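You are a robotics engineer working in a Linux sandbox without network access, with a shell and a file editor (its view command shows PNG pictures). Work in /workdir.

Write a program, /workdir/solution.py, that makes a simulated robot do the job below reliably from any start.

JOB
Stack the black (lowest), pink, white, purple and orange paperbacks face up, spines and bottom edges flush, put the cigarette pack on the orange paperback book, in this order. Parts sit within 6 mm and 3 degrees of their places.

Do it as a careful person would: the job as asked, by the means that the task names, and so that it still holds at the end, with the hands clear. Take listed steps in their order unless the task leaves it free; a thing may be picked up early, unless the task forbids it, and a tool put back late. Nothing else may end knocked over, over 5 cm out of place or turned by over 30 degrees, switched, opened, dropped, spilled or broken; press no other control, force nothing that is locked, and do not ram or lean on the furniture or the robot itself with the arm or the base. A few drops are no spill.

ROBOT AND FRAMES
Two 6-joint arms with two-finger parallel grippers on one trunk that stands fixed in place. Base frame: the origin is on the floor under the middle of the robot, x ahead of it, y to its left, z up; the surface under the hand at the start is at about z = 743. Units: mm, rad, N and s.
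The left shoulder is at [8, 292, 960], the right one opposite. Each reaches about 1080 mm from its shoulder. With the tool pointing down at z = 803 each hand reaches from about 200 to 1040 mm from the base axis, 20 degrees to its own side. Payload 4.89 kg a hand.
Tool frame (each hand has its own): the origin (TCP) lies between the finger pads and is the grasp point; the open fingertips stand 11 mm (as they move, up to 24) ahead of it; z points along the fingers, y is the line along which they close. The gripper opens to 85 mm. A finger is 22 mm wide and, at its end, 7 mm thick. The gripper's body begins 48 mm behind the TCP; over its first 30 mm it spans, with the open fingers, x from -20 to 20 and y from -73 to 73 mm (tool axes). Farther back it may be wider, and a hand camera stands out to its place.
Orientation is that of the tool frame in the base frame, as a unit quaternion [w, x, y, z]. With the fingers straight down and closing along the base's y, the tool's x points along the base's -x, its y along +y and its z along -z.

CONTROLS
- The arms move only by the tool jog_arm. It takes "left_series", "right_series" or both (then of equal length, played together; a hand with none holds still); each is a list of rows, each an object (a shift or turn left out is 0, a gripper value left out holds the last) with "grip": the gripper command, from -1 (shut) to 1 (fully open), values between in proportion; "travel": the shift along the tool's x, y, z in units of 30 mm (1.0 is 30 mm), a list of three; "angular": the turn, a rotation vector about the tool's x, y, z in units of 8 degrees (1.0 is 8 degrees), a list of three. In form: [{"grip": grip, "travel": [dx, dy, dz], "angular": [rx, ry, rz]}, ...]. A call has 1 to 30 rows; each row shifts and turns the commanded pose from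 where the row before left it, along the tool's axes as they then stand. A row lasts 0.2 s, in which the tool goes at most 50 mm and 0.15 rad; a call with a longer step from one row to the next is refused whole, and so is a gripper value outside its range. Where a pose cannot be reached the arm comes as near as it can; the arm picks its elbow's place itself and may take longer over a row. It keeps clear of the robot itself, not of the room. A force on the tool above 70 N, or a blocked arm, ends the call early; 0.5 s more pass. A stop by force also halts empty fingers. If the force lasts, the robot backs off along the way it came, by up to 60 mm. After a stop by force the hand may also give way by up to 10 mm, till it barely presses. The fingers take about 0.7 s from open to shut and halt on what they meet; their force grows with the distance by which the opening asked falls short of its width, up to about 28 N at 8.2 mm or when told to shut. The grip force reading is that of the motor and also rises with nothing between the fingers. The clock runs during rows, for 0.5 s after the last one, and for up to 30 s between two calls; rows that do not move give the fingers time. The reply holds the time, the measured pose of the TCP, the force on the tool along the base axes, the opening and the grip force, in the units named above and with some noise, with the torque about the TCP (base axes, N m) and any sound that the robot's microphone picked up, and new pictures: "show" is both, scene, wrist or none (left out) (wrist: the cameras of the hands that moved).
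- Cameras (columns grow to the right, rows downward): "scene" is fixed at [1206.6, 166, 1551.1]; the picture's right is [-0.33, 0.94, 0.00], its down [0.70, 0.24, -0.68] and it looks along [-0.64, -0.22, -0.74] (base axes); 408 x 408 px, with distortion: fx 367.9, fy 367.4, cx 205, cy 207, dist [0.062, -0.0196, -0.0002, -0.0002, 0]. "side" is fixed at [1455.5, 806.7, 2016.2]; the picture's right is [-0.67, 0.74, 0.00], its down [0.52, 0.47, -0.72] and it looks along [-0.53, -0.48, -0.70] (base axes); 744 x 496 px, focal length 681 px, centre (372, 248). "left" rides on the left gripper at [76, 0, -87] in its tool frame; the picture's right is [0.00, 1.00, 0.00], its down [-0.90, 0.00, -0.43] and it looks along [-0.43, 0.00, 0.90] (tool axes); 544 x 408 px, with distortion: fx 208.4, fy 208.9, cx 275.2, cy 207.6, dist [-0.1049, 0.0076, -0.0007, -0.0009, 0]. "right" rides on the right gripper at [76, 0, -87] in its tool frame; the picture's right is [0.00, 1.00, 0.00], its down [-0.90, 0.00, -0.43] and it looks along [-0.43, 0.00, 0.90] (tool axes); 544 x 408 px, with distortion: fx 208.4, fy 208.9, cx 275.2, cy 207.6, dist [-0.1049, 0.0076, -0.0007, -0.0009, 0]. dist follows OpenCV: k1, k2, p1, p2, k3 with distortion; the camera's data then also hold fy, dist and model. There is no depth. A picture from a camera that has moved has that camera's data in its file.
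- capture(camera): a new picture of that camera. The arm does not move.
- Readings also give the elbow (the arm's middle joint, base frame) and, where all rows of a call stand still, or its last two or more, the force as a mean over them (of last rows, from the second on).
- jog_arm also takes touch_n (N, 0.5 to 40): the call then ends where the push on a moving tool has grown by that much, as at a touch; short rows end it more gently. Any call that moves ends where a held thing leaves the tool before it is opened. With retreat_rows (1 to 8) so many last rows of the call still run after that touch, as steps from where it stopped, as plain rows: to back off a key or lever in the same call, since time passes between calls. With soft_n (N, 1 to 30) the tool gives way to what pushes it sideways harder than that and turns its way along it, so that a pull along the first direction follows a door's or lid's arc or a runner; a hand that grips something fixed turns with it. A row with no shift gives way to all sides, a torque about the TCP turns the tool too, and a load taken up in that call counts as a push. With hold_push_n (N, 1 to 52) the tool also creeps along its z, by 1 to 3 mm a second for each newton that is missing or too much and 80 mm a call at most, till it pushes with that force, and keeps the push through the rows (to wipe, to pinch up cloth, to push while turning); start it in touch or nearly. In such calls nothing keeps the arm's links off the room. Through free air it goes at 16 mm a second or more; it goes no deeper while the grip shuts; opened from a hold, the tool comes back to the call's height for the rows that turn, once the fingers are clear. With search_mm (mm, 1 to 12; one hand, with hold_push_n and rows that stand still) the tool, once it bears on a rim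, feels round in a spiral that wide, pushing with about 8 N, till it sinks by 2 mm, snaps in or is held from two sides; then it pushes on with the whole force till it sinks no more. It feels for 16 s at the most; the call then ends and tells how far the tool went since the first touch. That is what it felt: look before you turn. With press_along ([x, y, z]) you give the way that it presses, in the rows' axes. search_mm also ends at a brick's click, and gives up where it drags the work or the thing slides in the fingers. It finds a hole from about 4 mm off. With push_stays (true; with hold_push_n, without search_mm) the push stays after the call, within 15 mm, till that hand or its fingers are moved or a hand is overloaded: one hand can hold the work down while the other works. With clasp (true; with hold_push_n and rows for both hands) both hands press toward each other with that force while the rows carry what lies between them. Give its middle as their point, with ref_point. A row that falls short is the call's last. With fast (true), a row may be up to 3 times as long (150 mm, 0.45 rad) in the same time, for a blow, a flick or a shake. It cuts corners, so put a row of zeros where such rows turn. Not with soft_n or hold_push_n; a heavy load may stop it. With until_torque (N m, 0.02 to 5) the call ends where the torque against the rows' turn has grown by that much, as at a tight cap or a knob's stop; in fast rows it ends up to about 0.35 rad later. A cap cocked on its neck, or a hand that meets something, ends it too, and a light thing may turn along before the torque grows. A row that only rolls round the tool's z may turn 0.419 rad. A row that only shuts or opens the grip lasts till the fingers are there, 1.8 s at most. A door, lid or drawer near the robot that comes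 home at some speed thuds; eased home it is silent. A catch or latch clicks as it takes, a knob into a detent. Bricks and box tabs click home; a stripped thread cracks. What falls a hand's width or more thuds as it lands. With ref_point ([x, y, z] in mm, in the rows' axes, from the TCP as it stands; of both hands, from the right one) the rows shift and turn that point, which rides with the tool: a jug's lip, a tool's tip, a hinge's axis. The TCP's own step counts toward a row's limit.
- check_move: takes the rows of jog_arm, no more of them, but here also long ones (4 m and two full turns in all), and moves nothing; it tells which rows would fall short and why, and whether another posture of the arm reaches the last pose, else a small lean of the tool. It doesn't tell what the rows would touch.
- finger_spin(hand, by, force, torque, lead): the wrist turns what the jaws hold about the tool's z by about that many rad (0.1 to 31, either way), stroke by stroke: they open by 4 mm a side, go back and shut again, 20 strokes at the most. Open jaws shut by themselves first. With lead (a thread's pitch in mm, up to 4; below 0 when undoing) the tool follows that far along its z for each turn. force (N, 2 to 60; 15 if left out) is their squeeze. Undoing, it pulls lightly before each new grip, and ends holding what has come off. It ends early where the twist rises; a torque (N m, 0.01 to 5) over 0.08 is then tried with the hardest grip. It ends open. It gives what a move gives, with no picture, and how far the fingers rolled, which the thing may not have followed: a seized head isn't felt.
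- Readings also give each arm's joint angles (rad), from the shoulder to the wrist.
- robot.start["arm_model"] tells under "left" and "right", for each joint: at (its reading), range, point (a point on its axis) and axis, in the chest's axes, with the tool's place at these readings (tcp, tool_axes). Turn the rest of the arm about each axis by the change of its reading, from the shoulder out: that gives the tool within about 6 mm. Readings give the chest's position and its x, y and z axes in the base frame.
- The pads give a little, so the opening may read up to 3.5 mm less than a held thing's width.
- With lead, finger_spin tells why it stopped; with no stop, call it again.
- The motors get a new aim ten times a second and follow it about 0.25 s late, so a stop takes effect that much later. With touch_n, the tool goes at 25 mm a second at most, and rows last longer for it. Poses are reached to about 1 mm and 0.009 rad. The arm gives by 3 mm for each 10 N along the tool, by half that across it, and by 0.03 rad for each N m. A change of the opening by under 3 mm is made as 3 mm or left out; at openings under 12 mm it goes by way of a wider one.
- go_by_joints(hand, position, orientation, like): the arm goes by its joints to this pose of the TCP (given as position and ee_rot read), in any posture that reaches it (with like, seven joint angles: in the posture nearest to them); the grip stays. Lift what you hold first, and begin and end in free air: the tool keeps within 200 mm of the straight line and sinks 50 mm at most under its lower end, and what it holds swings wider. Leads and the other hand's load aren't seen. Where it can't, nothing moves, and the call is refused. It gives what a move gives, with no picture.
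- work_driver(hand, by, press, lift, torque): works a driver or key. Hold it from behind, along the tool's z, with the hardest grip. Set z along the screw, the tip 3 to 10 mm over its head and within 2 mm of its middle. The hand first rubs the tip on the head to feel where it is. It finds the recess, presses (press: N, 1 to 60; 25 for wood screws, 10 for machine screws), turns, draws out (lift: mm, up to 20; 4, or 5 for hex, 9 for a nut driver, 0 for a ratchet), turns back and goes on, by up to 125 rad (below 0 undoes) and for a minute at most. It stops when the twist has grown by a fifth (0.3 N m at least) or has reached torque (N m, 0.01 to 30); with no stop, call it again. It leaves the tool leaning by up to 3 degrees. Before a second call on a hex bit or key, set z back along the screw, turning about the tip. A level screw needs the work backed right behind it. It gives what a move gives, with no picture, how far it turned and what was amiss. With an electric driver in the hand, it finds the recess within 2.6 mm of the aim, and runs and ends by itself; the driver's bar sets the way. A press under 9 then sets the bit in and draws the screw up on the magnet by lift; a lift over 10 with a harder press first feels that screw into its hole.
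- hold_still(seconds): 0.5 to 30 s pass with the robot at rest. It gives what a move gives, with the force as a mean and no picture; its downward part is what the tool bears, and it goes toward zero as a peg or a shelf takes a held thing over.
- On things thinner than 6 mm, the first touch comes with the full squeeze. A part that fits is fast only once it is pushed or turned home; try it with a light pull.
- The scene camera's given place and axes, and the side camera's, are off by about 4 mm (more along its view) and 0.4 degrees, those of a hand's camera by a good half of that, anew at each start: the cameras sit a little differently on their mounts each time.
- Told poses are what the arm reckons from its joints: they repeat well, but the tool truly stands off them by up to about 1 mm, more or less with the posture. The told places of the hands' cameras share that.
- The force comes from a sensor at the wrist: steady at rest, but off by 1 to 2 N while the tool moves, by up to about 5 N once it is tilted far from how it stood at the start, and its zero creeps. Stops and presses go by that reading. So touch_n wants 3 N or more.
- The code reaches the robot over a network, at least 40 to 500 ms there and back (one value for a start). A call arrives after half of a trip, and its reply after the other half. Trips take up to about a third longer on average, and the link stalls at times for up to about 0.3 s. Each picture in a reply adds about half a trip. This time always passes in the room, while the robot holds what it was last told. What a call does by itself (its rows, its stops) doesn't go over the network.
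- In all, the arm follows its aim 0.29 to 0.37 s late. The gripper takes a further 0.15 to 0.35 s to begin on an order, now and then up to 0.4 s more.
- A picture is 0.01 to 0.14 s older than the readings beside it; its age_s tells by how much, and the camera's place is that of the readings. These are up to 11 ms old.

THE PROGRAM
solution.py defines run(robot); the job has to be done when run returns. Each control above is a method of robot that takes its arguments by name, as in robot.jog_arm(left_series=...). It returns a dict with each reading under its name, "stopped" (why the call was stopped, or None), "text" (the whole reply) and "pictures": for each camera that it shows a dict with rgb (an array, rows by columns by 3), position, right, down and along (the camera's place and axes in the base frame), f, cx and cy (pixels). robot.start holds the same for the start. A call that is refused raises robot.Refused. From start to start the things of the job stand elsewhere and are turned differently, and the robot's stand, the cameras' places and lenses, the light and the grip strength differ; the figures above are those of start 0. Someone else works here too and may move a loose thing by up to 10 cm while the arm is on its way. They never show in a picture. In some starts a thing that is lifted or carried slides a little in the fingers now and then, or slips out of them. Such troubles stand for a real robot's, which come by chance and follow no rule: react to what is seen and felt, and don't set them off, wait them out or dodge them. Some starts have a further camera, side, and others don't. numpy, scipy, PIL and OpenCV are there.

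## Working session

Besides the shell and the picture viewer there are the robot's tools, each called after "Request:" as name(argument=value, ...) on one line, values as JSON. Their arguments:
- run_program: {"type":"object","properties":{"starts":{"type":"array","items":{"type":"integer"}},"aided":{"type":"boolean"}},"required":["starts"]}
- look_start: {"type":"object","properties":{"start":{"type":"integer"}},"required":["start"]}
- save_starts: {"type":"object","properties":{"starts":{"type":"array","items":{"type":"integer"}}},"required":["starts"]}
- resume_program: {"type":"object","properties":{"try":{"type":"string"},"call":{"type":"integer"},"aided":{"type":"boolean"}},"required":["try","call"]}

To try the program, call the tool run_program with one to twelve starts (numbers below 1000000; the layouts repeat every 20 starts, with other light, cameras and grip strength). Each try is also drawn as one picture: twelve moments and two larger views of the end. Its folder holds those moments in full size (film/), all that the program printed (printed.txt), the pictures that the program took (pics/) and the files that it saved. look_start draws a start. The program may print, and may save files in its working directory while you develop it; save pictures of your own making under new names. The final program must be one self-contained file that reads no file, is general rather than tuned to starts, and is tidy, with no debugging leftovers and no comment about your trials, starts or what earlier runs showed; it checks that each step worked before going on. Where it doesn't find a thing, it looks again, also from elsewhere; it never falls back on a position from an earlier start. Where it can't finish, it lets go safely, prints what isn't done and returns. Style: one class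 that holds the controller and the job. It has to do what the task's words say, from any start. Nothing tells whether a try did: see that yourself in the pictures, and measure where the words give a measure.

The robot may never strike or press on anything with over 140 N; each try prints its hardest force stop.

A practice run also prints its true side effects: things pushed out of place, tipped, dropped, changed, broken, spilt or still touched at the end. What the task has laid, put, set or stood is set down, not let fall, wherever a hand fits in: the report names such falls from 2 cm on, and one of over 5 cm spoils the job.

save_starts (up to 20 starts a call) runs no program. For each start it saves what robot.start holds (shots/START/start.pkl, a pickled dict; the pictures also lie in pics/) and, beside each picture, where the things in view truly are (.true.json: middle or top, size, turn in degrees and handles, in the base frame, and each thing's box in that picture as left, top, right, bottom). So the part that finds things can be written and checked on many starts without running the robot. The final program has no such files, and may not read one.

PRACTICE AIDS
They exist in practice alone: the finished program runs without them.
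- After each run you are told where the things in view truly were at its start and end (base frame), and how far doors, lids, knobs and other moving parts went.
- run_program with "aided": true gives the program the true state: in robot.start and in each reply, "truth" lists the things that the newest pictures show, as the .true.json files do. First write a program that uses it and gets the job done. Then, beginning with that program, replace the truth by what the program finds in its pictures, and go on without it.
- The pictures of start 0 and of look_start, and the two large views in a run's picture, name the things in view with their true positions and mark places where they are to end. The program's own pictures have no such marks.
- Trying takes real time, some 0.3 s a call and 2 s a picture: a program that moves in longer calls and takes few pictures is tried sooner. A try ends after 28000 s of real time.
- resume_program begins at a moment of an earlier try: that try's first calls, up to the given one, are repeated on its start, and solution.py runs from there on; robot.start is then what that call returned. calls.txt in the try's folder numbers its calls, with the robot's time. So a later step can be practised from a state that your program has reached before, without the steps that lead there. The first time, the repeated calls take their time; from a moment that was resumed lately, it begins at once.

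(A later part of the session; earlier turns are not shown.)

```bash
cd /workdir/dev && sed -n 1,420p p_ctrl.py
```

```text
# ---------------------------------------------------------------- hand geometry
# A stance is [x, y, z of the TCP, heading of the tool's x, lean of the wrist toward that heading].


def tool_axes(heading, lean):
    return turn_z(heading) @ np.diag([1, -1, -1]) @ Rotation.from_rotvec([0, -lean, 0]).as_matrix()


def tips_ahead(opening):
    """How far the fingertips stand ahead of the TCP."""
    return 24 - 13 * ((opening - 10) / 75) ** 2


def tip_stance(point, height, heading, lean=0.0, opening=85, edge=0.0):
    """The stance with the lowest fingertip edge at a height and the tips' point at tool x = edge over a point."""
    tip = [*point[:2], TABLE_Z + height + (FINGER / 2 - edge) * np.sin(lean)]
    return np.array([*(tip - tool_axes(heading, lean) @ [edge, 0, tips_ahead(opening)]), heading, lean])


def clasp_stances(centre, half, height):
    """Both hands facing each other, their fingers' inner edges half a span from a centre [x, y, heading]."""
    return {hand: tip_stance(centre[:2] + half * unit(centre[2] + outward), height, centre[2] + outward,
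                             CLASP_LEAN, edge=-FINGER / 2) for hand, outward in (("left", 0), ("right", np.pi))}


def clasp_centre(spot, side):
    return np.array([spot[0], spot[1], QUARTER + wrap(spot[2] + (side - 1) * QUARTER)])


def blend(starts, ends, shares):
    """Stances on the way from starts to ends; two hands go round each other rather than across."""
    paths = {hand: starts[hand] + np.outer(shares, ends[hand] - starts[hand]) for hand in ends}
    if len(ends) == 2:
        spans = [stances["left"][:2] - stances["right"][:2] for stances in (starts, ends)]
        length = np.interp(shares, [0, 1], [np.linalg.norm(span) for span in spans])
        angle = np.interp(shares, [0, 1], [np.arctan2(-span[0], span[1]) for span in spans]) + QUARTER
        middle, arm = (paths["left"][:, :2] + paths["right"][:, :2]) / 2, unit(angle) * length[:, None] / 2
        paths["left"][:, :2], paths["right"][:, :2] = middle + arm, middle - arm
    return paths


def spot_of(pose):
    return pose[[0, 1, 5]]


def offset(name, spot, other):
    """How far the worst corner of a thing lies from where it would at another spot."""
    return np.linalg.norm(corners(name, spot) - corners(name, other), axis=1).max()


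# ---------------------------------------------------------------- the job


class BookStacker:
    """Drives both arms, keeps track of the things on the table and builds the stack."""

    def __init__(self, robot):
        self.robot = robot
        self.reading = robot.start
        self.models = {name: make_model(name) for name in SIZES}
        self.mounts = {camera: np.zeros(6) for camera in CAMERAS}
        self.layout, self.area, self.stack = {}, None, []
        self.aims = {hand: self.measured(hand) for hand in BASES}
        self.stances = {hand: np.array([0, 0, 0, np.pi, 0]) for hand in BASES}
        self.openings = {hand: None for hand in BASES}
        self.placings = {name: 0 for name in SIZES}
        self.sync()

    # ------------------------------------------------------------ moving

    def measured(self, hand):
        w, x, y, z = self.reading[hand + "_ee_rot"]
        return np.array(self.reading[hand + "_position"], float), Rotation.from_quat([x, y, z, w]).as_matrix()

    def measured_stance(self, hand):
        position, axes = self.measured(hand)
        heading = self.stances[hand][3]
        return np.array([*position, heading + wrap(np.arctan2(axes[1, 0], axes[0, 0]) - heading), np.arcsin(-axes[2, 0])])

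    def force(self, hand):
        return np.array(self.reading[hand + "_force"], float)

    def sync(self):
        """Takes the measured poses as the start of the next rows; small turns of the tool are mostly tracking error."""
        for hand in BASES:
            position, axes = self.measured(hand)
            stray = Rotation.from_matrix(axes @ self.aims[hand][1].T)
            share = 1.0 if stray.magnitude() > 0.011 else 0.15
            self.aims[hand] = position, Rotation.from_rotvec(share * stray.as_rotvec()).as_matrix() @ self.aims[hand][1]
            self.stances[hand] = self.measured_stance(hand)

    def move(self, targets, pace=35, turn=0.12, rest=0, **options):
        """One move of the hands to stances, at pace mm and turn rad a row; tells whether it ran to its end."""
        change = np.array([targets[hand] - self.stances[hand] for hand in targets])
        count = int(max(np.linalg.norm(change[:, :3], axis=1).max() / pace, abs(change[:, 3:]).sum(axis=1).max() / turn)) + 1
        while True:
            paths = blend(self.stances, targets, np.linspace(0, 1, count + 1))
            if max(np.linalg.norm(np.diff(path[:, :3], axis=0), axis=1).max() for path in paths.values()) <= pace:
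                break
            count += 1
        series = {}
        for hand, path in paths.items():
            series[hand] = []
            for stance in path[1:]:
                (position, axes), self.aims[hand] = self.aims[hand], (stance[:3], tool_axes(*stance[3:]))
                series[hand].append({
                    "travel": (axes.T @ (stance[:3] - position) / 30).tolist(),
                    "angular": (Rotation.from_matrix(axes.T @ self.aims[hand][1]).as_rotvec(degrees=True) / 8).tolist()})
            series[hand] += [{}] * rest
            self.stances[hand] = targets[hand].copy()
        for first in range(0, count + rest, 30):
            rows = {hand + "_series": series[hand][first:first + 30] for hand in series}
            self.reading = self.robot.jog_arm(**rows, **options)
            if self.reading["stopped"]:
                self.sync()
                return False
        return True

    def travel(self, targets, tolerance=3.0, pace=35):
        """Moves through free air until the hands are at their stances; tells whether they got there."""
        for _ in range(3):
            self.sync()
            self.move(targets, pace=pace, rest=1)
            errors = np.array([self.measured_stance(hand) - targets[hand] for hand in targets])
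            if np.linalg.norm(errors[:, :3], axis=1).max() < tolerance and abs(errors[:, 3:]).max() < 0.015:
                return True
        return False

    def rise(self):
        """Brings low hands straight up to where they clear everything."""
        self.sync()
        height = TABLE_Z + HOVER + tips_ahead(85)
        low = {hand: np.array([*stance[:2], height, *stance[3:]])
               for hand, stance in self.stances.items() if stance[2] < height - 5}
        if low:
            self.travel(low, tolerance=8, pace=20)

    def set_opening(self, hand, opening):
        if self.openings[hand] != opening:
            self.reading = self.robot.jog_arm(**{hand + "_series": [{"grip": opening / 42.5 - 1}] + [{}] * 3})
            self.openings[hand] = opening

    def parked(self, hand):
        side = np.sign(BASES[hand][1])
        return np.array([470, 350 * side, TABLE_Z + 230, np.pi - 0.6 * side, 0])

    def with_other_parked(self, hand, stance):
        return {other: stance if other == hand else self.parked(other) for other in BASES}

    # ------------------------------------------------------------ looking

    def take_pictures(self, names=CAMERAS):
        views = [make_view(name, self.robot.capture(camera=name)["pictures"][name]) for name in names]
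        return [(view, self.mounts[view.name]) for view in views]

    def record(self, name, pose, sightings=()):
        """Enters a seen pose into the layout, as lying flat on the table or on another thing, or as leaning."""
        thickness, spot = SIZES[name][2], spot_of(pose)
        level, tilt = pose[2] - TABLE_Z - thickness, np.hypot(*pose[3:5])
        beneath = [thing for other, thing in without(self.layout, name).items()
                   if other in SIZES and level > thing.level + 2 and gap(outline(name, spot), thing.box) < 4]
        support = max([thing.top for thing in beneath if gap(boxes(spot, 0, 0), thing.box) < -3], default=0)
        if all(thing.top <= support and not thing.leaning for thing in beneath):
            flat = abs(level - support) < 8
        else:
            flat = abs(level - support) < 3.5 and tilt < np.radians(6 if name == PACK else 1.5)
        if flat:
            pose, level, tilt = np.array([*pose[:2], TABLE_Z + support + thickness, 0, 0, pose[5]]), support, 0
            pose = fit(pose, sightings, 0.01) if sightings else pose
        self.layout[name] = SimpleNamespace(
            pose=pose, spot=spot_of(pose), box=outline(name, spot_of(pose)), level=level,
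            top=level + thickness + tilt * SIZES[name][1] / 2, leaning=not flat, fixed=False)

    def expect(self, name, spot, level):
        """Enters where a thing that was just moved should be, until it is seen."""
        self.record(name, np.array([spot[0], spot[1], TABLE_Z + level + SIZES[name][2], 0, 0, spot[2]]))

    def locate(self, name, cameras):
        """A thing's pose and sightings, near where it was or else anywhere in the pictures; None if it is not seen."""
        model, thing = self.models[name], self.layout[name]
        pose, sightings = track(model, cameras, thing.pose)
        if coverage(model, sightings) > 0.4:
            return pose, sightings
        if things_on(name, self.layout):
            return None
        pose, sightings = discover(model, cameras, sorted({round(thing.pose[2]), round(TABLE_Z + SIZES[name][2])}))
        return (pose, sightings) if sightings else None

    def look(self, target=None, held=None):
        """Updates the target and all things that have moved from new pictures; tells whether the target was seen."""
        cameras = self.take_pictures()
        covered = [name for name in self.stack if things_on(name, without(self.layout, held))]
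        found = {name: self.locate(name, cameras) for name in SIZES if name != held and name not in covered}
        for name in sorted(filter(found.get, found), key=lambda name: found[name][0][2] - SIZES[name][2]):
            (pose, sightings), thing = found[name], self.layout[name]
            moved = offset(name, spot_of(fit(thing.pose, sightings, 0.01)), thing.spot)
            if name == target or moved > (8 if name in self.stack else 4):
                self.stack = [other for other in self.stack if other != name]
                self.record(name, pose, sightings)
        return found.get(target) is not None

    def go_to_survey_stop(self, stop):
        self.rise()
        self.travel({hand: np.array([x, y, z, np.radians(heading), 0]) for hand, (x, y, z, heading) in zip(BASES, stop)})

    def find(self, name):
        """Looks for a thing from where the hands are, then from one survey stop after another.

        Tells whether the first look was enough.
        """
        if self.look(name):
            return True
        for stop in SURVEY:
            self.go_to_survey_stop(stop)
            if self.look(name):
                return False
        raise RuntimeError(f"the {self.title(name)} is not to be seen")

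    def survey(self):
        """Finds the table and all things, and calibrates the cameras on them."""
        cameras, poses, table = [], {}, None
        for count, stop in enumerate(SURVEY, 1):
            self.go_to_survey_stop(stop)
            fresh = self.take_pictures()
            cameras += fresh
            table = find_table(cameras)
            for name, model in self.models.items():
                if name not in poses:
                    pose, sightings = discover(model, fresh, [TABLE_Z + SIZES[name][2]])
                    if sightings:
                        poses[name] = pose
            if count >= 3 and table is not None and len(poses) == len(SIZES):
                break
        else:
            missing = [self.title(name) for name in SIZES if name not in poses] or ["table"]
            raise RuntimeError("not found: " + ", ".join(missing))
        things = []
        for name, pose in poses.items():
            alone = all(gap(outline(name, spot_of(pose)), outline(other, spot_of(poses[other]))) > -15
                        for other in SIZES if other != name)
            pose = np.array([*pose[:2], TABLE_Z + SIZES[name][2], 0, 0, pose[5]]) if alone else pose
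            things.append((pose, alone, sightings_apart(self.models[name], cameras, pose)))
        self.mounts, fitted = calibrate(things)
        poses = dict(zip(poses, fitted))
        cameras = [(view, self.mounts[view.name]) for view, _ in cameras]
        found = {name: track(model, cameras, poses[name]) for name, model in self.models.items()}
        for name in sorted(found, key=lambda name: found[name][0][2] - SIZES[name][2]):
            self.record(name, *found[name])
        self.area = work_area(table, self.layout)
        self.add_obstacle(np.array([table[0], table[1] + WORK_DEPTH + 500, 0, 1000, 500]), np.inf)

    def add_obstacle(self, box, top):
        self.layout[f"obstacle {len(self.layout)}"] = SimpleNamespace(box=box, level=0, top=top, leaning=False, fixed=True)

    def close_in(self, name, stances_over):
        """Brings the hands down to just above a thing while watching it; tells whether it is still as planned for.

        stances_over(spot, height) gives the hands' stances with the fingertips at a height.
        """
        planned, stack = self.layout[name], list(self.stack)

        def as_planned():
            thing = self.layout[name]
            return (offset(name, thing.spot, planned.spot) < 9 and abs(thing.level - planned.level) < 4
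                    and thing.leaning == planned.leaning and self.stack == stack)

        self.rise()
        self.travel(stances_over(planned.spot, HOVER + planned.level / 2), tolerance=10)
        if not (self.find(name) and as_planned()):
            return False
        seen = self.layout[name]
        self.travel(stances_over(seen.spot, max(seen.top, 21) + 20), tolerance=1.0, pace=25)
        pose, sightings = track(self.models[name], self.take_pictures(BASES), seen.pose)
        return coverage(self.models[name], sightings) > 0.15 and offset(name, spot_of(pose), seen.spot) < 4

    # ------------------------------------------------------------ sliding

    def drag(self, name, target):
        """Slides a thing along the table under the fingertips."""
        ends = np.array([self.layout[name].spot[:2], target[:2]])
        distances = {hand: np.linalg.norm(ends - base, axis=1).max() for hand, base in BASES.items()}
        hand = min(distances, key=distances.get)
        outward = ends.mean(axis=0) - BASES[hand]
        heading = np.pi + np.arctan2(outward[1], outward[0])
        lean = np.arcsin(np.clip((distances[hand] - 880) / TOOL_LENGTH, 0, 0.5))
        opening, push = (20, 9) if name == PACK else (75 if name == BOOKS[-1] else 85, 28)

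        def stance(spot, height):
            return tip_stance(spot, height, heading, lean, opening)

        self.set_opening(hand, opening)
        if not self.close_in(name, lambda spot, height: self.with_other_parked(hand, stance(spot, height))):
            return
        thing = self.layout[name]
        face, unloaded = thing.pose[2] - TABLE_Z, self.force(hand)[2]
        self.sync()
        self.move({hand: stance(thing.spot, face - 6)}, pace=3, touch_n=4)
        self.sync()
        touch, shift = self.stances[hand].copy(), (target - thing.spot)[:2]
        if abs(touch[2] - stance(thing.spot, face)[2]) < 5:
            stroke = shift * (1 + DRAG_LAG * push / np.linalg.norm(shift))
            legs, depth = int(np.linalg.norm(stroke) / (25 if thing.leaning else 70)) + 1, push / PRESS_STIFFNESS
            for share in np.linspace(0, 1, legs + 1):
                if not self.move({hand: touch + [*(share * stroke), -depth, 0, 0]}, pace=7):
                    break
                depth += 0.8 * (push - self.force(hand)[2] + unloaded) / PRESS_STIFFNESS
                depth = min(depth, push / PRESS_STIFFNESS + thing.level + 5)
            self.expect(name, thing.spot + [*shift, 0], 0)
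        self.rise()
        self.find(name)

    # ------------------------------------------------------------ carrying books

    def hold(self, grip, centre, height, squeeze=SQUEEZE, pace=14):
        """Moves a clasp to a centre [x, y, heading] and tip height, and notes how the arms gave way, for the next move.

        Gives the largest error that was left. Once the book is no longer held, it does nothing.
        """
        grip.depth += (squeeze - grip.squeeze) / CLASP_STIFFNESS
        grip.centre, grip.height, grip.squeeze = centre, height, squeeze
        targets = clasp_stances(centre + [0, 0, grip.turn], grip.half - grip.depth, height)
        for hand in BASES:
            targets[hand][:3] += turn_z(centre[2]) @ grip.trims[hand]
        grip.held = grip.held and self.move(targets, pace=pace, turn=0.055, rest=2)
        ideal, errors, loads = clasp_stances(centre, grip.half, height), {}, {}
        for hand in BASES:
            position, axes = self.measured(hand)
            bend = (axes - tool_axes(*ideal[hand][3:])) @ [-FINGER / 2, 0, tips_ahead(85)]
            errors[hand] = turn_z(-centre[2]) @ (position - ideal[hand][:3] + bend)
            loads[hand] = turn_z(-centre[2]) @ (self.force(hand) - grip.unloaded[hand])
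        pressing, narrowed = (loads["left"][0] - loads["right"][0]) / 2, errors["right"][0] - errors["left"][0]
        grip.held = grip.held and narrowed < 7 and pressing > 0.3 * squeeze
        if not grip.held:
            return 0.0
        twist = np.mean([self.measured_stance(hand)[3] - ideal[hand][3] for hand in BASES])
        errors["left"][0] = errors["right"][0] = (errors["left"][0] + errors["right"][0]) / 2
        grip.borne = max(load[2] for load in loads.values())
        for hand in BASES:
            grip.trims[hand] = np.clip(grip.trims[hand] - 0.8 * errors[hand], -10, 10)
        grip.turn -= 0.7 * twist
        grip.depth = min(grip.depth + 0.7 * (squeeze - pressing) / CLASP_STIFFNESS, 15)
        return max(abs(error).max() for error in errors.values())

    def convey(self, grip, end):
        """Carries the clasped book to a centre, low over what lies on the way."""
        start, heights = grip.centre, []
        legs = int(max(np.linalg.norm(end[:2] - start[:2]) / 130, abs(end[2] - start[2]) / np.radians(20))) + 1
        others = [thing for thing in without(self.layout, grip.name).values() if np.isfinite(thing.top)]
        for leg in range(legs):
            centres = start + np.outer((leg + np.linspace(0, 1, 6)) / legs, end - start)
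            swept = boxes(centres, grip.half + FINGER, grip.across)
            heights.append(max([thing.top for thing in others if gap(swept, thing.box).min() < 25] + [21]) + 11)
        if grip.height < heights[0] - 2:
            self.hold(grip, start, heights[0], pace=8)
        for leg in range(1, legs + 1) if (start != end).any() else ():
            self.hold(grip, start + (end - start) * leg / legs, max(heights[leg - 1:leg + 1]))

    def clasp(self, name, side):
        """Lowers the fingers beside a book and squeezes it; gives the state of the clasp, or None."""
        half, across = SIZES[name][side % 2] / 2, SIZES[name][1 - side % 2] / 2
        for hand in BASES:
            self.set_opening(hand, 85)

        def stances(spot, height):
            return clasp_stances(clasp_centre(spot, side), half + FINGER_GAP, height)

        if not self.close_in(name, stances):
            return None
        thing = self.layout[name]
        height = thing.level + TIP_CLEARANCE
        self.sync()
        if not self.move(stances(thing.spot, height + 1.5), pace=5, touch_n=5):
            self.note_obstruction()
            return None
        self.travel(stances(thing.spot, height), tolerance=0.8, pace=4)
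        grip = SimpleNamespace(name=name, side=side, half=half, across=across, held=True, squeeze=0, depth=0.0, turn=0.0,
                               trims={hand: np.zeros(3) for hand in BASES},
                               unloaded={hand: self.force(hand) for hand in BASES})
        for squeeze in (SQUEEZE / 2, SQUEEZE):
            self.hold(grip, clasp_centre(thing.spot, side), height, squeeze, pace=2)
        return grip

    def note_obstruction(self):
        """After the fingers came down on something: unless a look explains it, their place is avoided from now on."""
        hand = max(BASES, key=lambda hand: self.force(hand)[2])
        fingers, before = boxes(self.stances[hand][[0, 1, 3]], 5, 50), dict(self.layout)
        height = self.stances[hand][2] - TABLE_Z
        self.rise()
        self.look()
        if all(offset(other, before[other].spot, self.layout[other].spot) < 3 for other in SIZES):
            self.add_obstacle(fingers, height)

    def let_go(self):
        """Takes both hands outward, off whatever is between them."""
        self.sync()
        self.travel({hand: stance + [*(16 * unit(stance[3])), 1, 0, 0] for hand, stance in self.stances.items()}, pace=4)

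    def set_down(self, grip, centre, level, insist):
        """Lowers the clasped book onto a level and eases the fingers off it; tells whether it did.

        Unless told to insist, it keeps hold of a book that comes down on something too early.
        """
        height = level + TIP_CLEARANCE
        for above, pace in ((3, 5), (-0.3, 1.5)):
            for _ in range(4):
                error = self.hold(grip, centre, height + above, pace=pace)
                if not grip.held or (above > 0 and grip.borne > 6 and not insist):
                    return False
                if error < 0.7:
                    break
        for squeeze in (SQUEEZE / 2, 0):
            common = (grip.trims["left"] + grip.trims["right"]) / 2
            for hand in BASES:
                grip.trims[hand] = common + (grip.trims[hand] - common) * squeeze / grip.squeeze
            self.hold(grip, centre, height, squeeze, pace=1.5)
        self.travel(clasp_stances(centre, grip.half + FINGER_GAP, height + 1), pace=2.5)
        return True
```

```bash
cd /workdir/dev && sed -n 420,600p p_ctrl.py; cat p_debug.py; ls ../runs
```

```text
    def stack_is_unmoved(self, cameras):
        top = self.stack[-1]
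        pose, sightings = track(self.models[top], cameras, self.layout[top].pose)
        return coverage(self.models[top], sightings) > 0.12 and offset(top, spot_of(pose), self.layout[top].spot) < 7

    def centre_for(self, grip, goal, cameras):
        """The clasp's centre that brings its book to a goal, allowing for it if the book has slid in the fingers."""
        model, centre = self.models[grip.name], clasp_centre(goal, grip.side)
        face = TABLE_Z + grip.height - TIP_CLEARANCE + SIZES[grip.name][2]
        due = np.array([*grip.centre[:2], face, 0, 0, grip.centre[2] - grip.side * QUARTER])
        pose, sightings = track(model, cameras, due)
        slid = clasp_centre(spot_of(pose), grip.side) - grip.centre
        if coverage(model, sightings) < 0.3 or np.linalg.norm(slid[:2]) < 3:
            return centre
        return centre - turn_z(centre[2] - grip.centre[2]) @ (slid * [1, 1, 0])

    def pause_before(self, grip, goal, level):
        """A centre beside the stack from which the cameras still see its top."""
        pauses = np.array([shifted(clasp_centre(goal, grip.side), along) for along in (-120, 120, -90, 90)])
        costs = clasp_costs(grip.name, pauses - [0, 0, grip.side * QUARTER], level, {})[:, grip.side] + [0, 0, 0.3, 0.3]
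        costs += np.linalg.norm(pauses[:, :2] - grip.centre[:2], axis=1) / 1500
        return pauses[np.argmin(costs)] if np.isfinite(costs.min()) else grip.centre

    def free_place(self, grip, wanted):
        """The wanted spot if the clasped book can still be put on the table there, else a near one where it can."""
        others = without(self.layout, grip.name)
        places = np.vstack([wanted, free_spots(grip.name, others, self.area)])
        costs = clasp_costs(grip.name, places, 0, others)[:, grip.side] + strain(room(outline(grip.name, places), others), 8)
        return places[np.argmin(costs + np.linalg.norm(corners(grip.name, places) - corners(grip.name, wanted)[:, None], axis=2).max(0) / 20)]

    def carry(self, name, side, goal, onto_stack):
        """Carries a book to a spot on the table or on the stack, checking on the way that its place is as planned."""
        origin, stack = self.layout[name].spot, list(self.stack)
        grip = self.clasp(name, side)
        if grip is None:
            return
        lookout, placed = grip.centre, False
        for last_try in (False, False, True):
            self.convey(grip, lookout)
            if not grip.held:
                break
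            self.look(held=name)
            if onto_stack and self.stack != stack:
                onto_stack, goal = False, origin
            goal, level = (goal, stack_level(name)) if onto_stack else (self.free_place(grip, goal), 0)
            end = clasp_centre(goal, side)
            if onto_stack:
                self.convey(grip, self.pause_before(grip, goal, level))
                cameras = self.take_pictures()
                if not (last_try or self.stack_is_unmoved(cameras)):
                    continue
                end = self.centre_for(grip, goal, cameras)
            self.convey(grip, end)
            placed = self.set_down(grip, end, level, insist=last_try)
            if placed:
                break
        if placed:
            self.expect(name, goal, level)
            self.placings[name] += onto_stack
        else:
            self.let_go()
        self.rise()
        self.find(name)

    # ------------------------------------------------------------ the pack

    def pinch_headings(self, hand, start, goal):
        """The hand's headings at taking and at putting the pack that stay farthest from its wrist's limits."""
        middles = [np.pi + np.arctan2(*(spot[:2] - BASES[hand])[::-1]) + 0.17 * np.sign(BASES[hand][1]) for spot in (start, goal)]
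        options = []
        for first in start[2] + QUARTER + np.pi * np.arange(-4, 5):
            for second in first + wrap(goal[2] - start[2]) + np.pi * np.arange(-2, 3):
                strained = max(abs(first - middles[0]), abs(second - middles[1]))
                reversed_end = np.cos(second - first - goal[2] + start[2]) < 0
                options.append((strained > np.radians(168), reversed_end, strained, first, second))
        return min(options)[3:]

    def place_pack(self, hand, goal):
        """Pinches the pack across its width and sets it on the stack."""
        planned, width = self.layout[PACK].spot, SIZES[PACK][0]
        first, second = self.pinch_headings(hand, planned, goal)
        goal = shifted(np.array([*shifted(goal, 0, -PACK_LEAD)[:2], planned[2] + second - first]), 0, PACK_LEAD)

        def stance(spot, height, heading):
            return tip_stance(shifted(spot, 0, PACK_GRASP), height, heading, opening=width)

        def over_pack(spot, height):
            return stance(spot, height, first + wrap(spot[2] - planned[2]))

        self.set_opening(hand, PACK_OPENING)
        if not self.close_in(PACK, lambda spot, height: self.with_other_parked(hand, over_pack(spot, height))):
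            return
        pack, level = self.layout[PACK], stack_level(PACK)
        self.sync()
        if not self.move({hand: over_pack(pack.spot, pack.level + 3)}, pace=5, touch_n=4):
            self.note_obstruction()
            return
        self.set_opening(hand, width - 4)
        held = self.pinches_pack(hand)
        for target in (over_pack(pack.spot, level + 15), stance(goal, level + 15, second)):
            held = held and self.travel({hand: target}, tolerance=1.0, pace=20) and self.pinches_pack(hand)
        if held:
            self.sync()
            self.move({hand: stance(goal, level + 2, second)}, pace=1.5, touch_n=3)
        self.set_opening(hand, PACK_OPENING)
        self.expect(PACK, goal, level if held else 0)
        self.placings[PACK] += 1
        self.rise()
        self.travel({hand: stance(goal, HOVER + level / 2, second)}, tolerance=10)
        self.find(PACK)

    def pinches_pack(self, hand):
        return self.reading[hand + "_gripper_width"] > SIZES[PACK][0] - 3.7

    # ------------------------------------------------------------ the whole job

    @staticmethod
    def title(name):
        return "cigarette pack" if name == PACK else name + " book"

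    def in_place(self, name, goal):
        """Whether a thing lies in the stack as it should; the demand eases a little with each new attempt."""
        thing = self.layout[name]
        goals = [goal, shifted(goal, 0, -2 * PACK_LEAD) + [0, 0, np.pi]] if name == PACK else [goal]
        error = min(max(np.linalg.norm((thing.spot - spot)[:2]) / 2.5, abs(wrap(thing.spot - spot)[2]) / np.radians(1.3))
                    for spot in goals)
        eased = min(1 + 0.25 * max(self.placings[name] - 1, 0), 1.7)
        return not thing.leaning and abs(thing.level - stack_level(name)) < 1 and error < eased

    def take_into_stack(self, name):
        self.stack.append(name)
        self.layout[name].fixed = True

    def found_stack(self, name):
        """Measures the lowest book from where the others will be measured, and starts the stack if it lies as planned."""
        planned = self.layout[name]
        side = np.argmin(clasp_costs(name, planned.spot, 0, {}))
        self.rise()
        self.travel(clasp_stances(clasp_centre(planned.spot, side), SIZES[name][side % 2] / 2, HOVER), tolerance=10)
        if self.find(name) and not self.layout[name].leaning and offset(name, self.layout[name].spot, planned.spot) < 9:
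            self.take_into_stack(name)

    def build(self):
        for _ in range(MAX_STEPS):
            name = ORDER[len(self.stack)]
            goal = flush(name, self.layout[BOOKS[0]].spot)
            if self.stack and self.in_place(name, goal):
                self.take_into_stack(name)
                if name == PACK:
                    return
                continue
            mover, step = next_step(name, self.layout, self.area, goal) or (None, None)
            if mover is None:
                raise RuntimeError(f"there is no way to get the {self.title(name)} to its place")
            if step is None:
                self.found_stack(name)
            elif step[0] == "drag":
                self.drag(mover, step[1])
            elif mover == PACK:
                self.place_pack(list(BASES)[step[1]], goal)
            else:
                self.carry(mover, step[1], step[2], onto_stack=step[0] == "stack")
        raise RuntimeError("too many attempts")

    def run(self):
        try:
            self.survey()
            self.build()
        except (RuntimeError, self.robot.Refused) as trouble:
            undone = [self.title(name) for name in ORDER if name not in self.stack]
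            print(f"Stopped: {trouble}. Not in the stack: {', '.join(undone)}.")
        self.rise()
        self.travel({hand: self.parked(hand) for hand in BASES}, tolerance=10)


def run(robot):
    BookStacker(robot).run()


# ---- development wrapper
import time, pickle, traceback
np.set_printoptions(precision=1, suppress=True, linewidth=200)
TN={'black':'black paperback book','pink':'pale pink paperback book','white':'white paperback book','purple':'purple paperback book','orange':'orange paperback book','pack':'cigarette pack'}
def run(robot):
    log=open('log.txt','w'); T={}; state=dict(calls=0,t=0,mover=None); ev=[]
    def P(*a): print('%4d %5.0f'%(state['calls'],state['t']),*a,file=log,flush=True)
    def E(*a): P(*a); ev.append(' '.join(map(str,a)))
    class Proxy:
        Refused=robot.Refused; start=robot.start
        def __getattr__(s,k):
            f=getattr(robot,k)
            def g(**kw):
                r=f(**kw); state['calls']+=1; state['t']=r.get('clock',state['t'])
                for x in r.get('truth') or []:
                    o=T.get(x['name'])
                    if o and x['name'] in TN.values() and x['name']!=TN.get(state['mover']):
                        d=np.subtract(x['centre'],o['centre'])
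                        if np.linalg.norm(d)>2.5: E('  !! TRUTH moved',x['name'][:9],d,'yaw',x['yaw']-o['yaw'],'since call',o['call'])
                    T[x['name']]=dict(x,call=state['calls'])
                if r.get('stopped'): P('      STOP',r['stopped'][:100])
                elif 'short' in r.get('text','') and k=='jog_arm': P('      TEXT',[l for l in r['text'].split('\n') if 'short' in l][0][:200])
                for l in r.get('text','').split('\n'):
                    if 'thud' in l or 'sound' in l.lower(): P('      SOUND',l[-150:])
                return r
            return g
    job=BookStacker(Proxy())
    def fmt(s): return '(%.1f %.1f %.1f)'%(s[0],s[1],np.degrees(wrap(s[2])))
    def truth(n):
        t=T.get(TN[n])
        if not t: return ''
        y=np.radians(t['yaw']); c=np.array(t['centre'][:2])+(6*unit(y+QUARTER) if n==PACK else 0)
        return 'true (%.0f %.0f %.0f) z%.0f tilt %d'%(*c,t['yaw'],t['centre'][2],t['tilt'])
    def thing(n):
        t=job.layout[n]; return '%s %s lv%.1f%s %s'%(n,fmt(t.spot),t.level,' LEAN' if t.leaning else '',truth(n))
    def hook(name,after=None,before=None):
        f=getattr(job,name)
        def g(*a,**k):
            if before: before(*a,**k)
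            r=f(*a,**k)
            if after: after(r,*a,**k)
            return r
        setattr(job,name,g)
    G=globals()
    def fhook(name,after):
        f=G[name]
        def g(*a,**k):
            t0=time.time(); r=f(*a,**k); after(r,time.time()-t0,*a,**k); return r
        G[name]=g
    def planned(r,dt,name,*a):
        state['mover']=r and r[0]
        E('PLAN',name,'->',r and r[0],r and r[1] and (r[1][0],int(r[1][1]) if r[1][0]!='drag' else '',fmt(r[1][-1])),'%.1fs'%dt)
        if not r: pickle.dump((name,a),open('fail.pkl','wb'))
    fhook('next_step',planned)
    disc=[]
    fhook('discover',lambda r,dt,m,*a: disc.append('%s %.2f'%([n for n in SIZES if job.models[n] is m][0],coverage(m,r[1]))))
    last={}; info={}
    fhook('track',lambda r,dt,m,cams,p0: last.update(cov=coverage(m,r[1]),n=[len(s[2]) for s in r[1]],pose=r[0],d=r[0]-p0))
    def lt(): return 'cov %.2f %s d%s z%.1f tilt %.1f'%(last['cov'],last['n'],np.r_[last['d'][:3],np.degrees(last['d'][5])],last['pose'][2]-TABLE_Z,np.degrees(np.hypot(*last['pose'][3:5])))
    hook('survey',lambda r:([P('  ',thing(n)) for n in SIZES],P('  mounts',{k:np.r_[v[:3],np.degrees(v[3:])*10] for k,v in job.mounts.items()},disc)))
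    prev={}
    hook('locate',lambda r,n,c: info.update({n:lt()}))
    def look_before(*a,**k): prev.update({n:job.layout[n].spot for n in SIZES}); disc.clear(); info.clear()
    def look_after(r,target=None,held=None):
        for n in info:
            o=offset(n,prev[n],job.layout[n].spot)
            if n==target or o>0: P('     see',r,thing(n),info[n],'moved %.1f'%o)
        if disc: P('     searched',disc)
    hook('look',look_after,look_before)
    hook('close_in',lambda r,n,*a: (P if r else E)('   close_in',r,n,lt()))
    hook('stack_is_unmoved',lambda r,c: (P if r else E)('   stack_unmoved',r,lt()))
    hook('centre_for',lambda r,g,goal,c: P('   centre_for',np.r_[(r-clasp_centre(goal,g.side))[:2],np.degrees((r-clasp_centre(goal,g.side))[2])],lt()))
    def hold_after(r,grip,centre,height,squeeze=SQUEEZE,**k):
        F={h:turn_z(-centre[2])@(job.force(h)-grip.unloaded[h]) for h in BASES}
        P('      hold',fmt(centre),'h%.1f'%height,'err %.1f'%r if grip.held else 'LOST','F',F['left'],F['right'],'depth %.1f'%grip.depth,'trim',grip.trims['left'],grip.trims['right'],'turn %.2f'%np.degrees(grip.turn),
          'span %.1f'%(np.linalg.norm(job.measured('left')[0][:2]-job.measured('right')[0][:2])-2*grip.half))
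    f=job.hold
    def hold(grip,centre,height,squeeze=SQUEEZE,pace=14):
        r=f(grip,centre,height,squeeze,pace); hold_after(r,grip,centre,height,squeeze); return r
    job.hold=hold
    hook('travel',lambda r,t,**k: r or P('      travel failed',{h:job.measured_stance(h)-t[h] for h in t}))
    hook('move',lambda r,t,**k: (k.get('pace')==7 or 'touch_n' in k) and P('      move',k,r,{h:(job.measured(h)[0]-t[h][:3],job.force(h)) for h in t}))
    hook('pinches_pack',lambda r,h: P('      pinch',r,job.reading[h+'_gripper_width'],job.reading[h+'_gripper_force']))
    hook('in_place',lambda r,n,g: job.layout[n].level>0 and E('  in_place',n,r,'off %.1f'%offset(n,job.layout[n].spot,g),np.r_[turn_z(-g[2])[:2,:2]@(job.layout[n].spot-g)[:2],np.degrees(wrap(job.layout[n].spot[2]-g[2]))]))
    hook('find',lambda r,n: r or E('  !! hunted',n))
    for k in ('let_go','note_obstruction'): hook(k,before=lambda *a,k=k: E('  !!',k,*a))
    t0=time.time()
    try: job.run()
    except Exception: P(traceback.format_exc()); print(traceback.format_exc()[-400:])
    pickle.dump((job.layout,job.area),open('layout.pkl','wb'))
    if all(v in T for v in TN.values()):
        S={n:np.array([*T[TN[n]]['centre'][:2],np.radians(T[TN[n]]['yaw'])]) for n in SIZES}
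        print('errors',' '.join('%.1f/%.0f'%(np.linalg.norm((S[n]-g)[:2]),np.degrees(wrap(S[n][2]-g[2]))) for n in ORDER[1:] for g in [flush(n,S['black']) if n!=PACK else S['orange']]))
    print('stack',len(job.stack),'plans',sum(e.startswith('PLAN') for e in ev),[e.strip()[:45] for e in ev if '!!' in e or 'False' in e][:8],'real %.0fs'%(time.time()-t0))
002_start4
003_start4
004_start4
005_start19
006_start19
007_start4
008_start4
009_start0
009_start117
009_start21
009_start43
009_start65
009_start88
010_start4
011_start19
012_start19
013_start0
013_start19
013_start4
014_start201
014_start202
014_start203
014_start205
014_start206
014_start207
014_start213
014_start214
```

```bash
cd /workdir/runs && ls 014_start203 | head; grep -n -E "PLAN|move \{'pace': 7|see True (purple|pack|black|pink|white|orange).*moved" 014_start203/log.txt | cut -c1-230 | head -120
```

```text
calls.txt
film
film.png
layout.pkl
log.txt
pics
printed.txt
solution.py
8:  12    23 PLAN black -> black ('drag', '', '(827.3 -85.8 90.6)') 8.8s
9:  17    50      see True black (618.0 -245.8 90.5) lv8.7 LEAN true (618 -244 91) z755 tilt 3 cov 1.00 [3, 62, 54] d[ 0.7  0.1  0.7 -0.1] z29.6 tilt 3.0 moved 0.8
13:  22    60       move {'pace': 7} True {'right': (array([0.3, 1.7, 8.6]), array([-3.8,  3.8, 21.6]))}
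14:  23    62       move {'pace': 7} True {'right': (array([ 0.6, -1.5,  9.3]), array([-5.9, -5.7, 24.1]))}
15:  24    63       move {'pace': 7} True {'right': (array([ 0.2, -1.4,  7.9]), array([-6.3, -5.3, 19.4]))}
16:  25    65       move {'pace': 7} True {'right': (array([ 0. , -1.1,  8.1]), array([-5.4, -3.4, 19.2]))}
17:  26    66       move {'pace': 7} True {'right': (array([-0.2, -1.7,  8.5]), array([-5.6, -4.5, 19.9]))}
18:  27    68       move {'pace': 7} True {'right': (array([-0.2, -1.7,  8.4]), array([-5.8, -5.7, 19.1]))}
19:  28    70       move {'pace': 7} True {'right': (array([ 0.1, -2.3,  7.5]), array([-5.5, -6.1, 17.2]))}
20:  29    71       move {'pace': 7} True {'right': (array([ 0.5, -2.1,  7. ]), array([-4.2, -4.1, 15.6]))}
21:  30    73       move {'pace': 7} True {'right': (array([ 0.1, -2. ,  6.9]), array([-5. , -4.2, 13.8]))}
22:  31    75       move {'pace': 7} True {'right': (array([-0.4, -2. ,  6.6]), array([-4.2, -4.5, 13.3]))}
23:  32    76       move {'pace': 7} True {'right': (array([-0.4, -3. ,  6.7]), array([-4.7, -4.9, 13.2]))}
24:  33    78       move {'pace': 7} True {'right': (array([-0.7, -3. ,  6.5]), array([-4.7, -4.2, 12.4]))}
26:  38    81      see True black (792.4 -109.2 67.8) lv5.8 LEAN true (792 -108 68) z753 tilt 2 cov 1.00 [20, 59, 62] d[-0.1  0.  -0.2  0. ] z26.7 tilt 2.3 moved 94.5
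28:  38    81 PLAN black -> pack ('drag', '', '(889.6 244.6 142.6)') 6.4s
29:  43   104      see True pink (569.4 -144.3 141.2) lv0.0 true (571 -144 141) z745 tilt 0 cov 0.97 [15, 34, 57] d[2.7 1.2 0.3 0.5] z9.9 tilt 0.9 moved 4.1
30:  43   104      see True pack (849.7 55.5 141.9) lv0.0 true (849 54 143) z753 tilt 0 cov 1.00 [9, 13] d[ 0.3  1.  -0.8 -0.7] z19.8 tilt 1.4 moved 1.4
32:  46   109 PLAN black -> pack ('drag', '', '(889.7 245.5 141.9)') 3.1s
33:  51   116      see True pack (849.9 55.3 142.7) lv0.0 true (849 54 143) z753 tilt 0 cov 1.00 [7, 13] d[ 0.3 -0.  -1.   0.4] z20.0 tilt 0.7 moved 1.0
35:  54   120 PLAN black -> pack ('drag', '', '(889.9 245.3 142.7)') 5.0s
36:  59   126      see True pack (849.6 55.6 142.2) lv0.0 true (849 54 143) z753 tilt 0 cov 1.00 [9, 13] d[-0.   0.3 -1.3 -0.6] z19.7 tilt 1.1 moved 0.9
38:  62   131 PLAN black -> pack ('drag', '', '(889.6 245.6 142.2)') 10.4s
39:  67   138      see True pack (849.6 55.5 142.3) lv0.0 true (849 54 143) z753 tilt 0 cov 1.00 [7, 13] d[ 0.1 -0.  -1.2 -0. ] z19.7 tilt 1.0 moved 0.3
41:  71   144 PLAN black -> pack ('drag', '', '(889.6 245.5 142.3)') 9.1s
42:  76   152      see True pack (849.6 55.4 142.2) lv0.0 true (849 54 143) z753 tilt 0 cov 1.00 [7, 13] d[ 0.2  0.1 -1.2 -0.3] z19.7 tilt 1.0 moved 0.2
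44:  79   157 PLAN black -> pack ('drag', '', '(889.6 245.4 142.2)') 11.2s
45:  84   164      see True pack (849.8 55.5 142.1) lv0.0 true (849 54 143) z753 tilt 0 cov 1.00 [7, 13] d[ 0.4  0.3 -1.3 -0.2] z19.7 tilt 1.0 moved 0.3
49:  90   174       move {'pace': 7} True {'left': (array([ 0.1, -0.1,  3.9]), array([-1.1,  0.1,  8.2]))}
50:  91   177       move {'pace': 7} True {'left': (array([ 0.1, -1.6,  4.1]), array([-0.1, -3.8,  9.4]))}
51:  92   180       move {'pace': 7} True {'left': (array([0.8, 0.8, 4.5]), array([2.2, 0.8, 8. ]))}
52:  93   183       move {'pace': 7} True {'left': (array([-0.6, -0.6,  0.2]), array([-0.1, -0.4,  0.3]))}
53:  97   185      see True pack (861.8 119.2 145.0) lv0.0 true (862 119 145) z753 tilt 0 cov 1.00 [10, 13] d[ 0.6 -1.8 -2.5 -0.4] z21.1 tilt 1.0 moved 131.2
55:  97   185 PLAN black -> black ('drag', '', '(782.4 -9.2 67.8)') 9.0s
56: 101   196      see True black (792.4 -109.1 67.9) lv5.6 LEAN true (792 -108 68) z753 tilt 2 cov 1.00 [16, 60, 56] d[-0.   0.  -0.2  0.1] z26.5 tilt 2.5 moved 0.2
60: 106   207       move {'pace': 7} True {'right': (array([-0.2,  0.9, 11.1]), array([-5.2,  1.3, 23.1]))}
61: 107   208       move {'pace': 7} True {'right': (array([ 2.8, -4. , 12.4]), array([ 0.3, -9.6, 22.9]))}
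62: 108   210       move {'pace': 7} True {'right': (array([ 3.3, -3.8, 14.3]), array([  0.6, -10.2,  27.3]))}
63: 109   212       move {'pace': 7} True {'right': (array([ 3.3, -4. , 13.9]), array([ 2.9, -9.3, 25. ]))}
65: 110   214       move {'pace': 7} False {'right': (array([ 3.4, -5.6, 14.6]), array([-1.3,  0.6,  1.8]))}
66: 114   216      see True black (791.0 -92.9 64.2) lv6.2 LEAN true (791 -92 64) z753 tilt 3 cov 1.00 [8, 62, 62] d[-0.  0. -0.  0.] z27.1 tilt 2.9 moved 92.8
68: 114   216 PLAN black -> black ('drag', '', '(781.0 -12.9 64.2)') 3.5s
69: 118   227      see True black (791.1 -92.7 64.3) lv6.0 LEAN true (791 -92 64) z753 tilt 3 cov 1.00 [8, 60, 56] d[ 0.1  0.2 -0.2  0. ] z26.9 tilt 3.1 moved 0.3
73: 123   236       move {'pace': 7} True {'right': (array([ 0.6,  0.3, 11.8]), array([-6.3, -2.2, 22.1]))}
74: 124   238       move {'pace': 7} True {'right': (array([ 3.3, -3.3, 12.2]), array([ 1.3, -7.8, 22.7]))}
75: 125   240       move {'pace': 7} True {'right': (array([ 4.2, -3.2, 13.5]), array([ 1.6, -8.9, 22.3]))}
77: 126   242       move {'pace': 7} False {'right': (array([ 4.2, -3.5, 14.5]), array([-0.4,  1. ,  2.5]))}
78: 130   244      see True black (791.2 -84.5 61.3) lv5.8 LEAN true (791 -84 61) z753 tilt 3 cov 1.00 [9, 61, 62] d[-0.1  0.  -0.2  0. ] z26.7 tilt 3.1 moved 79.1
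80: 130   244 PLAN black -> black ('drag', '', '(771.2 -14.5 61.3)') 2.2s
81: 134   252      see True black (791.3 -84.3 61.3) lv5.9 LEAN true (791 -84 61) z753 tilt 3 cov 1.00 [9, 60, 56] d[ 0.   0.2  0.  -0.1] z26.8 tilt 3.3 moved 0.3
85: 139   263       move {'pace': 7} True {'right': (array([ 0.2,  0.1, 11.7]), array([-2.3, -1. , 21.6]))}
86: 140   264       move {'pace': 7} True {'right': (array([ 2.8, -3. , 12.7]), array([ 2.2, -9.5, 24.5]))}
87: 141   265       move {'pace': 7} True {'right': (array([ 3.5, -3.6, 13.1]), array([ 4. , -8.7, 25.5]))}
88: 142   267       move {'pace': 7} True {'right': (array([ 3.4, -3.1, 13.2]), array([ 4.3, -7.5, 23.4]))}
89: 143   268       move {'pace': 7} True {'right': (array([ 3.9, -3.5, 14.1]), array([ 4.7, -8.4, 25.3]))}
91: 148   271      see True black (790.8 -79.6 59.7) lv5.7 LEAN true (791 -79 60) z753 tilt 3 cov 1.00 [10, 62, 62] d[-0.1  0.   0.1  0. ] z26.6 tilt 3.4 moved 71.6
93: 148   271 PLAN black -> black ('drag', '', '(770.8 -9.6 59.7)') 2.4s
94: 152   280      see True black (790.8 -79.6 59.8) lv5.6 LEAN true (791 -79 60) z753 tilt 3 cov 1.00 [9, 62, 57] d[-0.1  0.  -0.   0.1] z26.5 tilt 3.5 moved 0.2
98: 157   290       move {'pace': 7} True {'right': (array([ 1. ,  0. , 11.2]), array([-4.1, -2.4, 21.4]))}
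99: 158   292       move {'pace': 7} True {'right': (array([ 3.9, -3.2, 12.6]), array([ 1.3, -8.5, 23.3]))}
100: 159   293       move {'pace': 7} True {'right': (array([ 3.7, -3.6, 13.8]), array([ 3.1, -8.1, 25.3]))}
102: 160   295       move {'pace': 7} False {'right': (array([ 3.5, -3.5, 15. ]), array([-1.4,  0.3,  2.7]))}
103: 164   297      see True black (790.5 -76.6 58.8) lv5.5 LEAN true (791 -76 59) z753 tilt 3 cov 1.00 [9, 61, 62] d[ 0.   0.  -0.2  0. ] z26.4 tilt 3.4 moved 72.1
104: 164   297      see True pink (568.8 -141.5 141.8) lv0.0 true (571 -141 142) z745 tilt 0 cov 0.94 [7, 2, 59] d[-0.3  2.7  0.7  0.6] z9.9 tilt 0.4 moved 4.3
106: 164   297 PLAN black -> black ('drag', '', '(770.5 -6.6 58.8)') 3.3s
107: 168   306      see True black (790.6 -76.2 58.7) lv5.4 LEAN true (791 -76 59) z753 tilt 3 cov 1.00 [8, 60, 57] d[ 0.1  0.4 -0.1 -0.1] z26.3 tilt 3.4 moved 0.6
111: 173   316       move {'pace': 7} True {'right': (array([ 1.1, -0.4, 11.2]), array([-3.2, -2.3, 21.7]))}
112: 174   317       move {'pace': 7} True {'right': (array([ 3.4, -2.8, 12.3]), array([ 1.4, -8.7, 21.7]))}
113: 175   318       move {'pace': 7} True {'right': (array([ 4. , -3.3, 13.9]), array([ 2.8, -9. , 25.2]))}
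115: 176   320       move {'pace': 7} False {'right': (array([ 4. , -3.2, 14.6]), array([-1.1,  1.6,  3.5]))}
116: 180   322      see True black (790.6 -73.4 57.8) lv5.5 LEAN true (791 -73 58) z753 tilt 3 cov 1.00 [6, 59, 62] d[-0.1  0.  -0.1  0. ] z26.4 tilt 3.5 moved 71.9
118: 180   322 PLAN black -> black ('drag', '', '(770.6 -13.4 57.8)') 4.7s
119: 184   334      see True black (790.5 -73.3 57.7) lv5.4 LEAN true (791 -73 58) z753 tilt 3 cov 1.00 [6, 62, 57] d[-0.1  0.1 -0.1 -0.1] z26.3 tilt 3.7 moved 0.2
123: 189   344       move {'pace': 7} True {'right': (array([ 0.7,  0.2, 11.5]), array([-5.6, -2.9, 22.8]))}
124: 190   346       move {'pace': 7} True {'right': (array([ 2.8, -1.4,  7.8]), array([ 0.5, -6.6, 14.9]))}
125: 191   348       move {'pace': 7} True {'right': (array([ 3.7, -2.4, 12.4]), array([ 1.4, -9.2, 20.5]))}
126: 192   349       move {'pace': 7} True {'right': (array([ 4.4, -2.3, 14.9]), array([ 4.3, -9.7, 25.5]))}
128: 197   352      see True black (790.3 -72.2 56.8) lv0.0 true (791 -71 57) z748 tilt 0 cov 1.00 [3, 62, 62] d[-0.1  0.  -0.   0. ] z22.2 tilt 0.1 moved 64.0
130: 197   352 PLAN black -> black ('drag', '', '(760.3 -12.2 56.8)') 6.2s
131: 201   365      see True black (790.2 -72.0 56.8) lv0.0 true (791 -71 57) z748 tilt 0 cov 1.00 [3, 62, 57] d[-0.1  0.2 -0.4  0. ] z21.9 tilt 0.2 moved 0.3
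135: 206   375       move {'pace': 7} True {'right': (array([ 0.2,  0. , 12.2]), array([-6.5, -2.5, 22.1]))}
136: 207   377       move {'pace': 7} True {'right': (array([ 4.3, -3. , 13.4]), array([ 3.7, -8.2, 23.3]))}
137: 208   379       move {'pace': 7} True {'right': (array([ 4.7, -2.8, 14.7]), array([  3.6, -10. ,  26.6]))}
139: 213   382      see True black (790.3 -71.6 56.8) lv0.0 true (791 -71 57) z748 tilt 0 cov 1.00 [5, 61, 62] d[-0.3  0.   0.3  0. ] z22.1 tilt 0.1 moved 66.7
141: 213   382 PLAN black -> black ('drag', '', '(760.3 -11.6 56.8)') 7.0s
142: 217   393      see True black (790.1 -71.7 56.8) lv0.0 true (791 -71 57) z748 tilt 0 cov 1.00 [3, 62, 57] d[-0.2 -0.1 -0.1  0. ] z21.9 tilt 0.2 moved 0.3
146: 222   403       move {'pace': 7} True {'right': (array([ 0.1,  0.5, 12.2]), array([-7.4, -2.7, 24.2]))}
147: 223   405       move {'pace': 7} True {'right': (array([ 3.7, -2.3, 12.5]), array([ 3.3, -8.2, 21.8]))}
148: 224   407       move {'pace': 7} True {'right': (array([ 4.2, -2.2, 14.6]), array([ 3.7, -8.9, 24.3]))}
150: 229   410      see True black (789.9 -70.8 56.8) lv0.0 true (790 -70 57) z748 tilt 0 cov 1.00 [4, 61, 62] d[-0.1 -0.   0.1  0. ] z21.9 tilt 0.1 moved 66.1
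152: 229   410 PLAN black -> black ('drag', '', '(759.9 -10.8 56.8)') 5.1s
153: 233   423      see True black (789.8 -71.0 56.8) lv0.0 true (790 -70 57) z748 tilt 0 cov 1.00 [3, 62, 57] d[-0.1 -0.2 -0.1  0. ] z21.8 tilt 0.3 moved 0.3
157: 238   433       move {'pace': 7} True {'right': (array([ 0.1,  0.2, 12.3]), array([-6.8, -2.6, 22.7]))}
158: 239   435       move {'pace': 7} True {'right': (array([ 4.2, -3.3, 12.9]), array([ 4.7, -7.8, 21.8]))}
159: 240   437       move {'pace': 7} True {'right': (array([ 4.4, -3.1, 14.8]), array([ 3.9, -9.7, 24.8]))}
161: 245   440      see True black (787.0 -65.4 56.8) lv0.0 true (788 -64 57) z748 tilt 0 cov 1.00 [3, 60, 62] d[-0.1  0.   0.1  0. ] z21.9 tilt 0.1 moved 61.0
163: 245   440 PLAN black -> black ('drag', '', '(767.0 -15.4 56.8)') 4.8s
164: 249   452      see True black (787.1 -65.3 56.8) lv0.0 true (788 -64 57) z748 tilt 0 cov 1.00 [3, 62, 58] d[ 0.1  0.1  0.1 -0. ] z22.1 tilt 0.2 moved 0.2
168: 255   462       move {'pace': 7} True {'right': (array([ 0.3,  0.4, 12.1]), array([-7.3, -2.8, 22.5]))}
169: 256   464       move {'pace': 7} True {'right': (array([ 4.2, -3. , 13. ]), array([ 2.8, -8.4, 21.2]))}
171: 261   468      see True black (781.4 -50.3 56.7) lv0.0 true (782 -49 57) z748 tilt 0 cov 1.00 [62, 62] d[-0.  0. -0.  0.] z21.8 tilt 0.2 moved 37.9
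173: 261   468 PLAN black -> black None 1.1s
174: 265   478      see True black (781.2 -49.6 56.7) lv0.0 true (782 -49 57) z748 tilt 0 cov 1.00 [33, 60, 53] d[-0.1  0.6 -0.4 -0.1] z21.5 tilt 0.1 moved 0.8
175: 265   478 PLAN pink -> pink ('stack', 0, '(786.7 -53.2 56.7)') 0.2s
176: 270   487      see True pink (569.2 -140.5 142.2) lv0.0 true (571 -140 142) z745 tilt 0 cov 0.75 [17, 43, 16] d[0.4 1.2 0.8 0.4] z9.9 tilt 0.4 moved 1.7
196: 300   537      see True pink (786.3 -54.5 56.9) lv20.9 true (787 -54 57) z766 tilt 0 cov 1.00 [53, 56, 45] d[-0.3 -1.2  0.8  0.2] z30.7 tilt 0.2 moved 1.7
198: 300   537 PLAN white -> white ('stack', 0, '(787.6 -52.7 56.7)') 0.4s
199: 304   544      see True white (427.5 -7.4 150.3) lv0.0 true (429 -7 150) z746 tilt 0 cov 0.92 [28, 33, 25] d[-0.2  0.3  0.9  0.1] z13.0 tilt 0.5 moved 0.5
220: 336   594      see True white (787.3 -54.6 55.9) lv29.9 true (788 -54 56) z776 tilt 0 cov 0.92 [29, 29, 36] d[-0.3 -1.9  0.8 -0.8] z42.7 tilt 0.1 moved 3.7
222: 336   594 PLAN purple -> purple ('stack', 0, '(795.0 -70.6 56.7)') 0.4s
223: 340   600      see True purple (564.1 211.6 90.8) lv0.0 true (565 211 91) z748 tilt 0 cov 1.00 [61, 65, 64] d[0.2 0.1 0.7 0. ] z20.7 tilt 0.5 moved 0.2
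244: 373   652      see True purple (794.4 -71.2 56.5) lv41.9 true (794 -71 57) z790 tilt 0 cov 1.00 [66, 62, 46] d[-0.5 -0.6  0.7 -0.2] z62.6 tilt 0.1 moved 1.1
246: 373   652 PLAN orange -> orange ('drag', '', '(540.6 327.8 125.9)') 0.6s
247: 378   660      see True orange (581.1 398.1 125.7) lv0.0 true (581 397 126) z747 tilt 0 cov 1.00 [27, 27] d[ 0.6  0.3 -0.8 -0.2] z15.1 tilt 0.6 moved 0.9
251: 383   670       move {'pace': 7} True {'left': (array([ 0.8,  0.5, 12.3]), array([-0.8,  0.1, 25.6]))}
252: 384   673       move {'pace': 7} True {'left': (array([ 3.1,  1.1, 10.4]), array([ 0.5,  2.1, 27.4]))}
253: 385   676       move {'pace': 7} True {'left': (array([2.4, 1.3, 4.2]), array([ 3.7,  3.7, 11.2]))}
255: 390   679      see True orange (546.7 343.2 124.2) lv0.0 true (547 342 124) z747 tilt 0 cov 1.00 [27, 7, 26] d[-0.3  0.2  1.2  0.2] z15.4 tilt 1.0 moved 19.2
257: 390   679 PLAN orange -> orange ('stack', 0, '(795.8 -76.6 56.7)') 0.3s
258: 395   689      see True orange (546.0 342.4 124.3) lv0.0 true (547 342 124) z747 tilt 0 cov 1.00 [23, 26, 26] d[-0.6 -0.8  0.9  0.1] z16.8 tilt 0.6 moved 1.3
```

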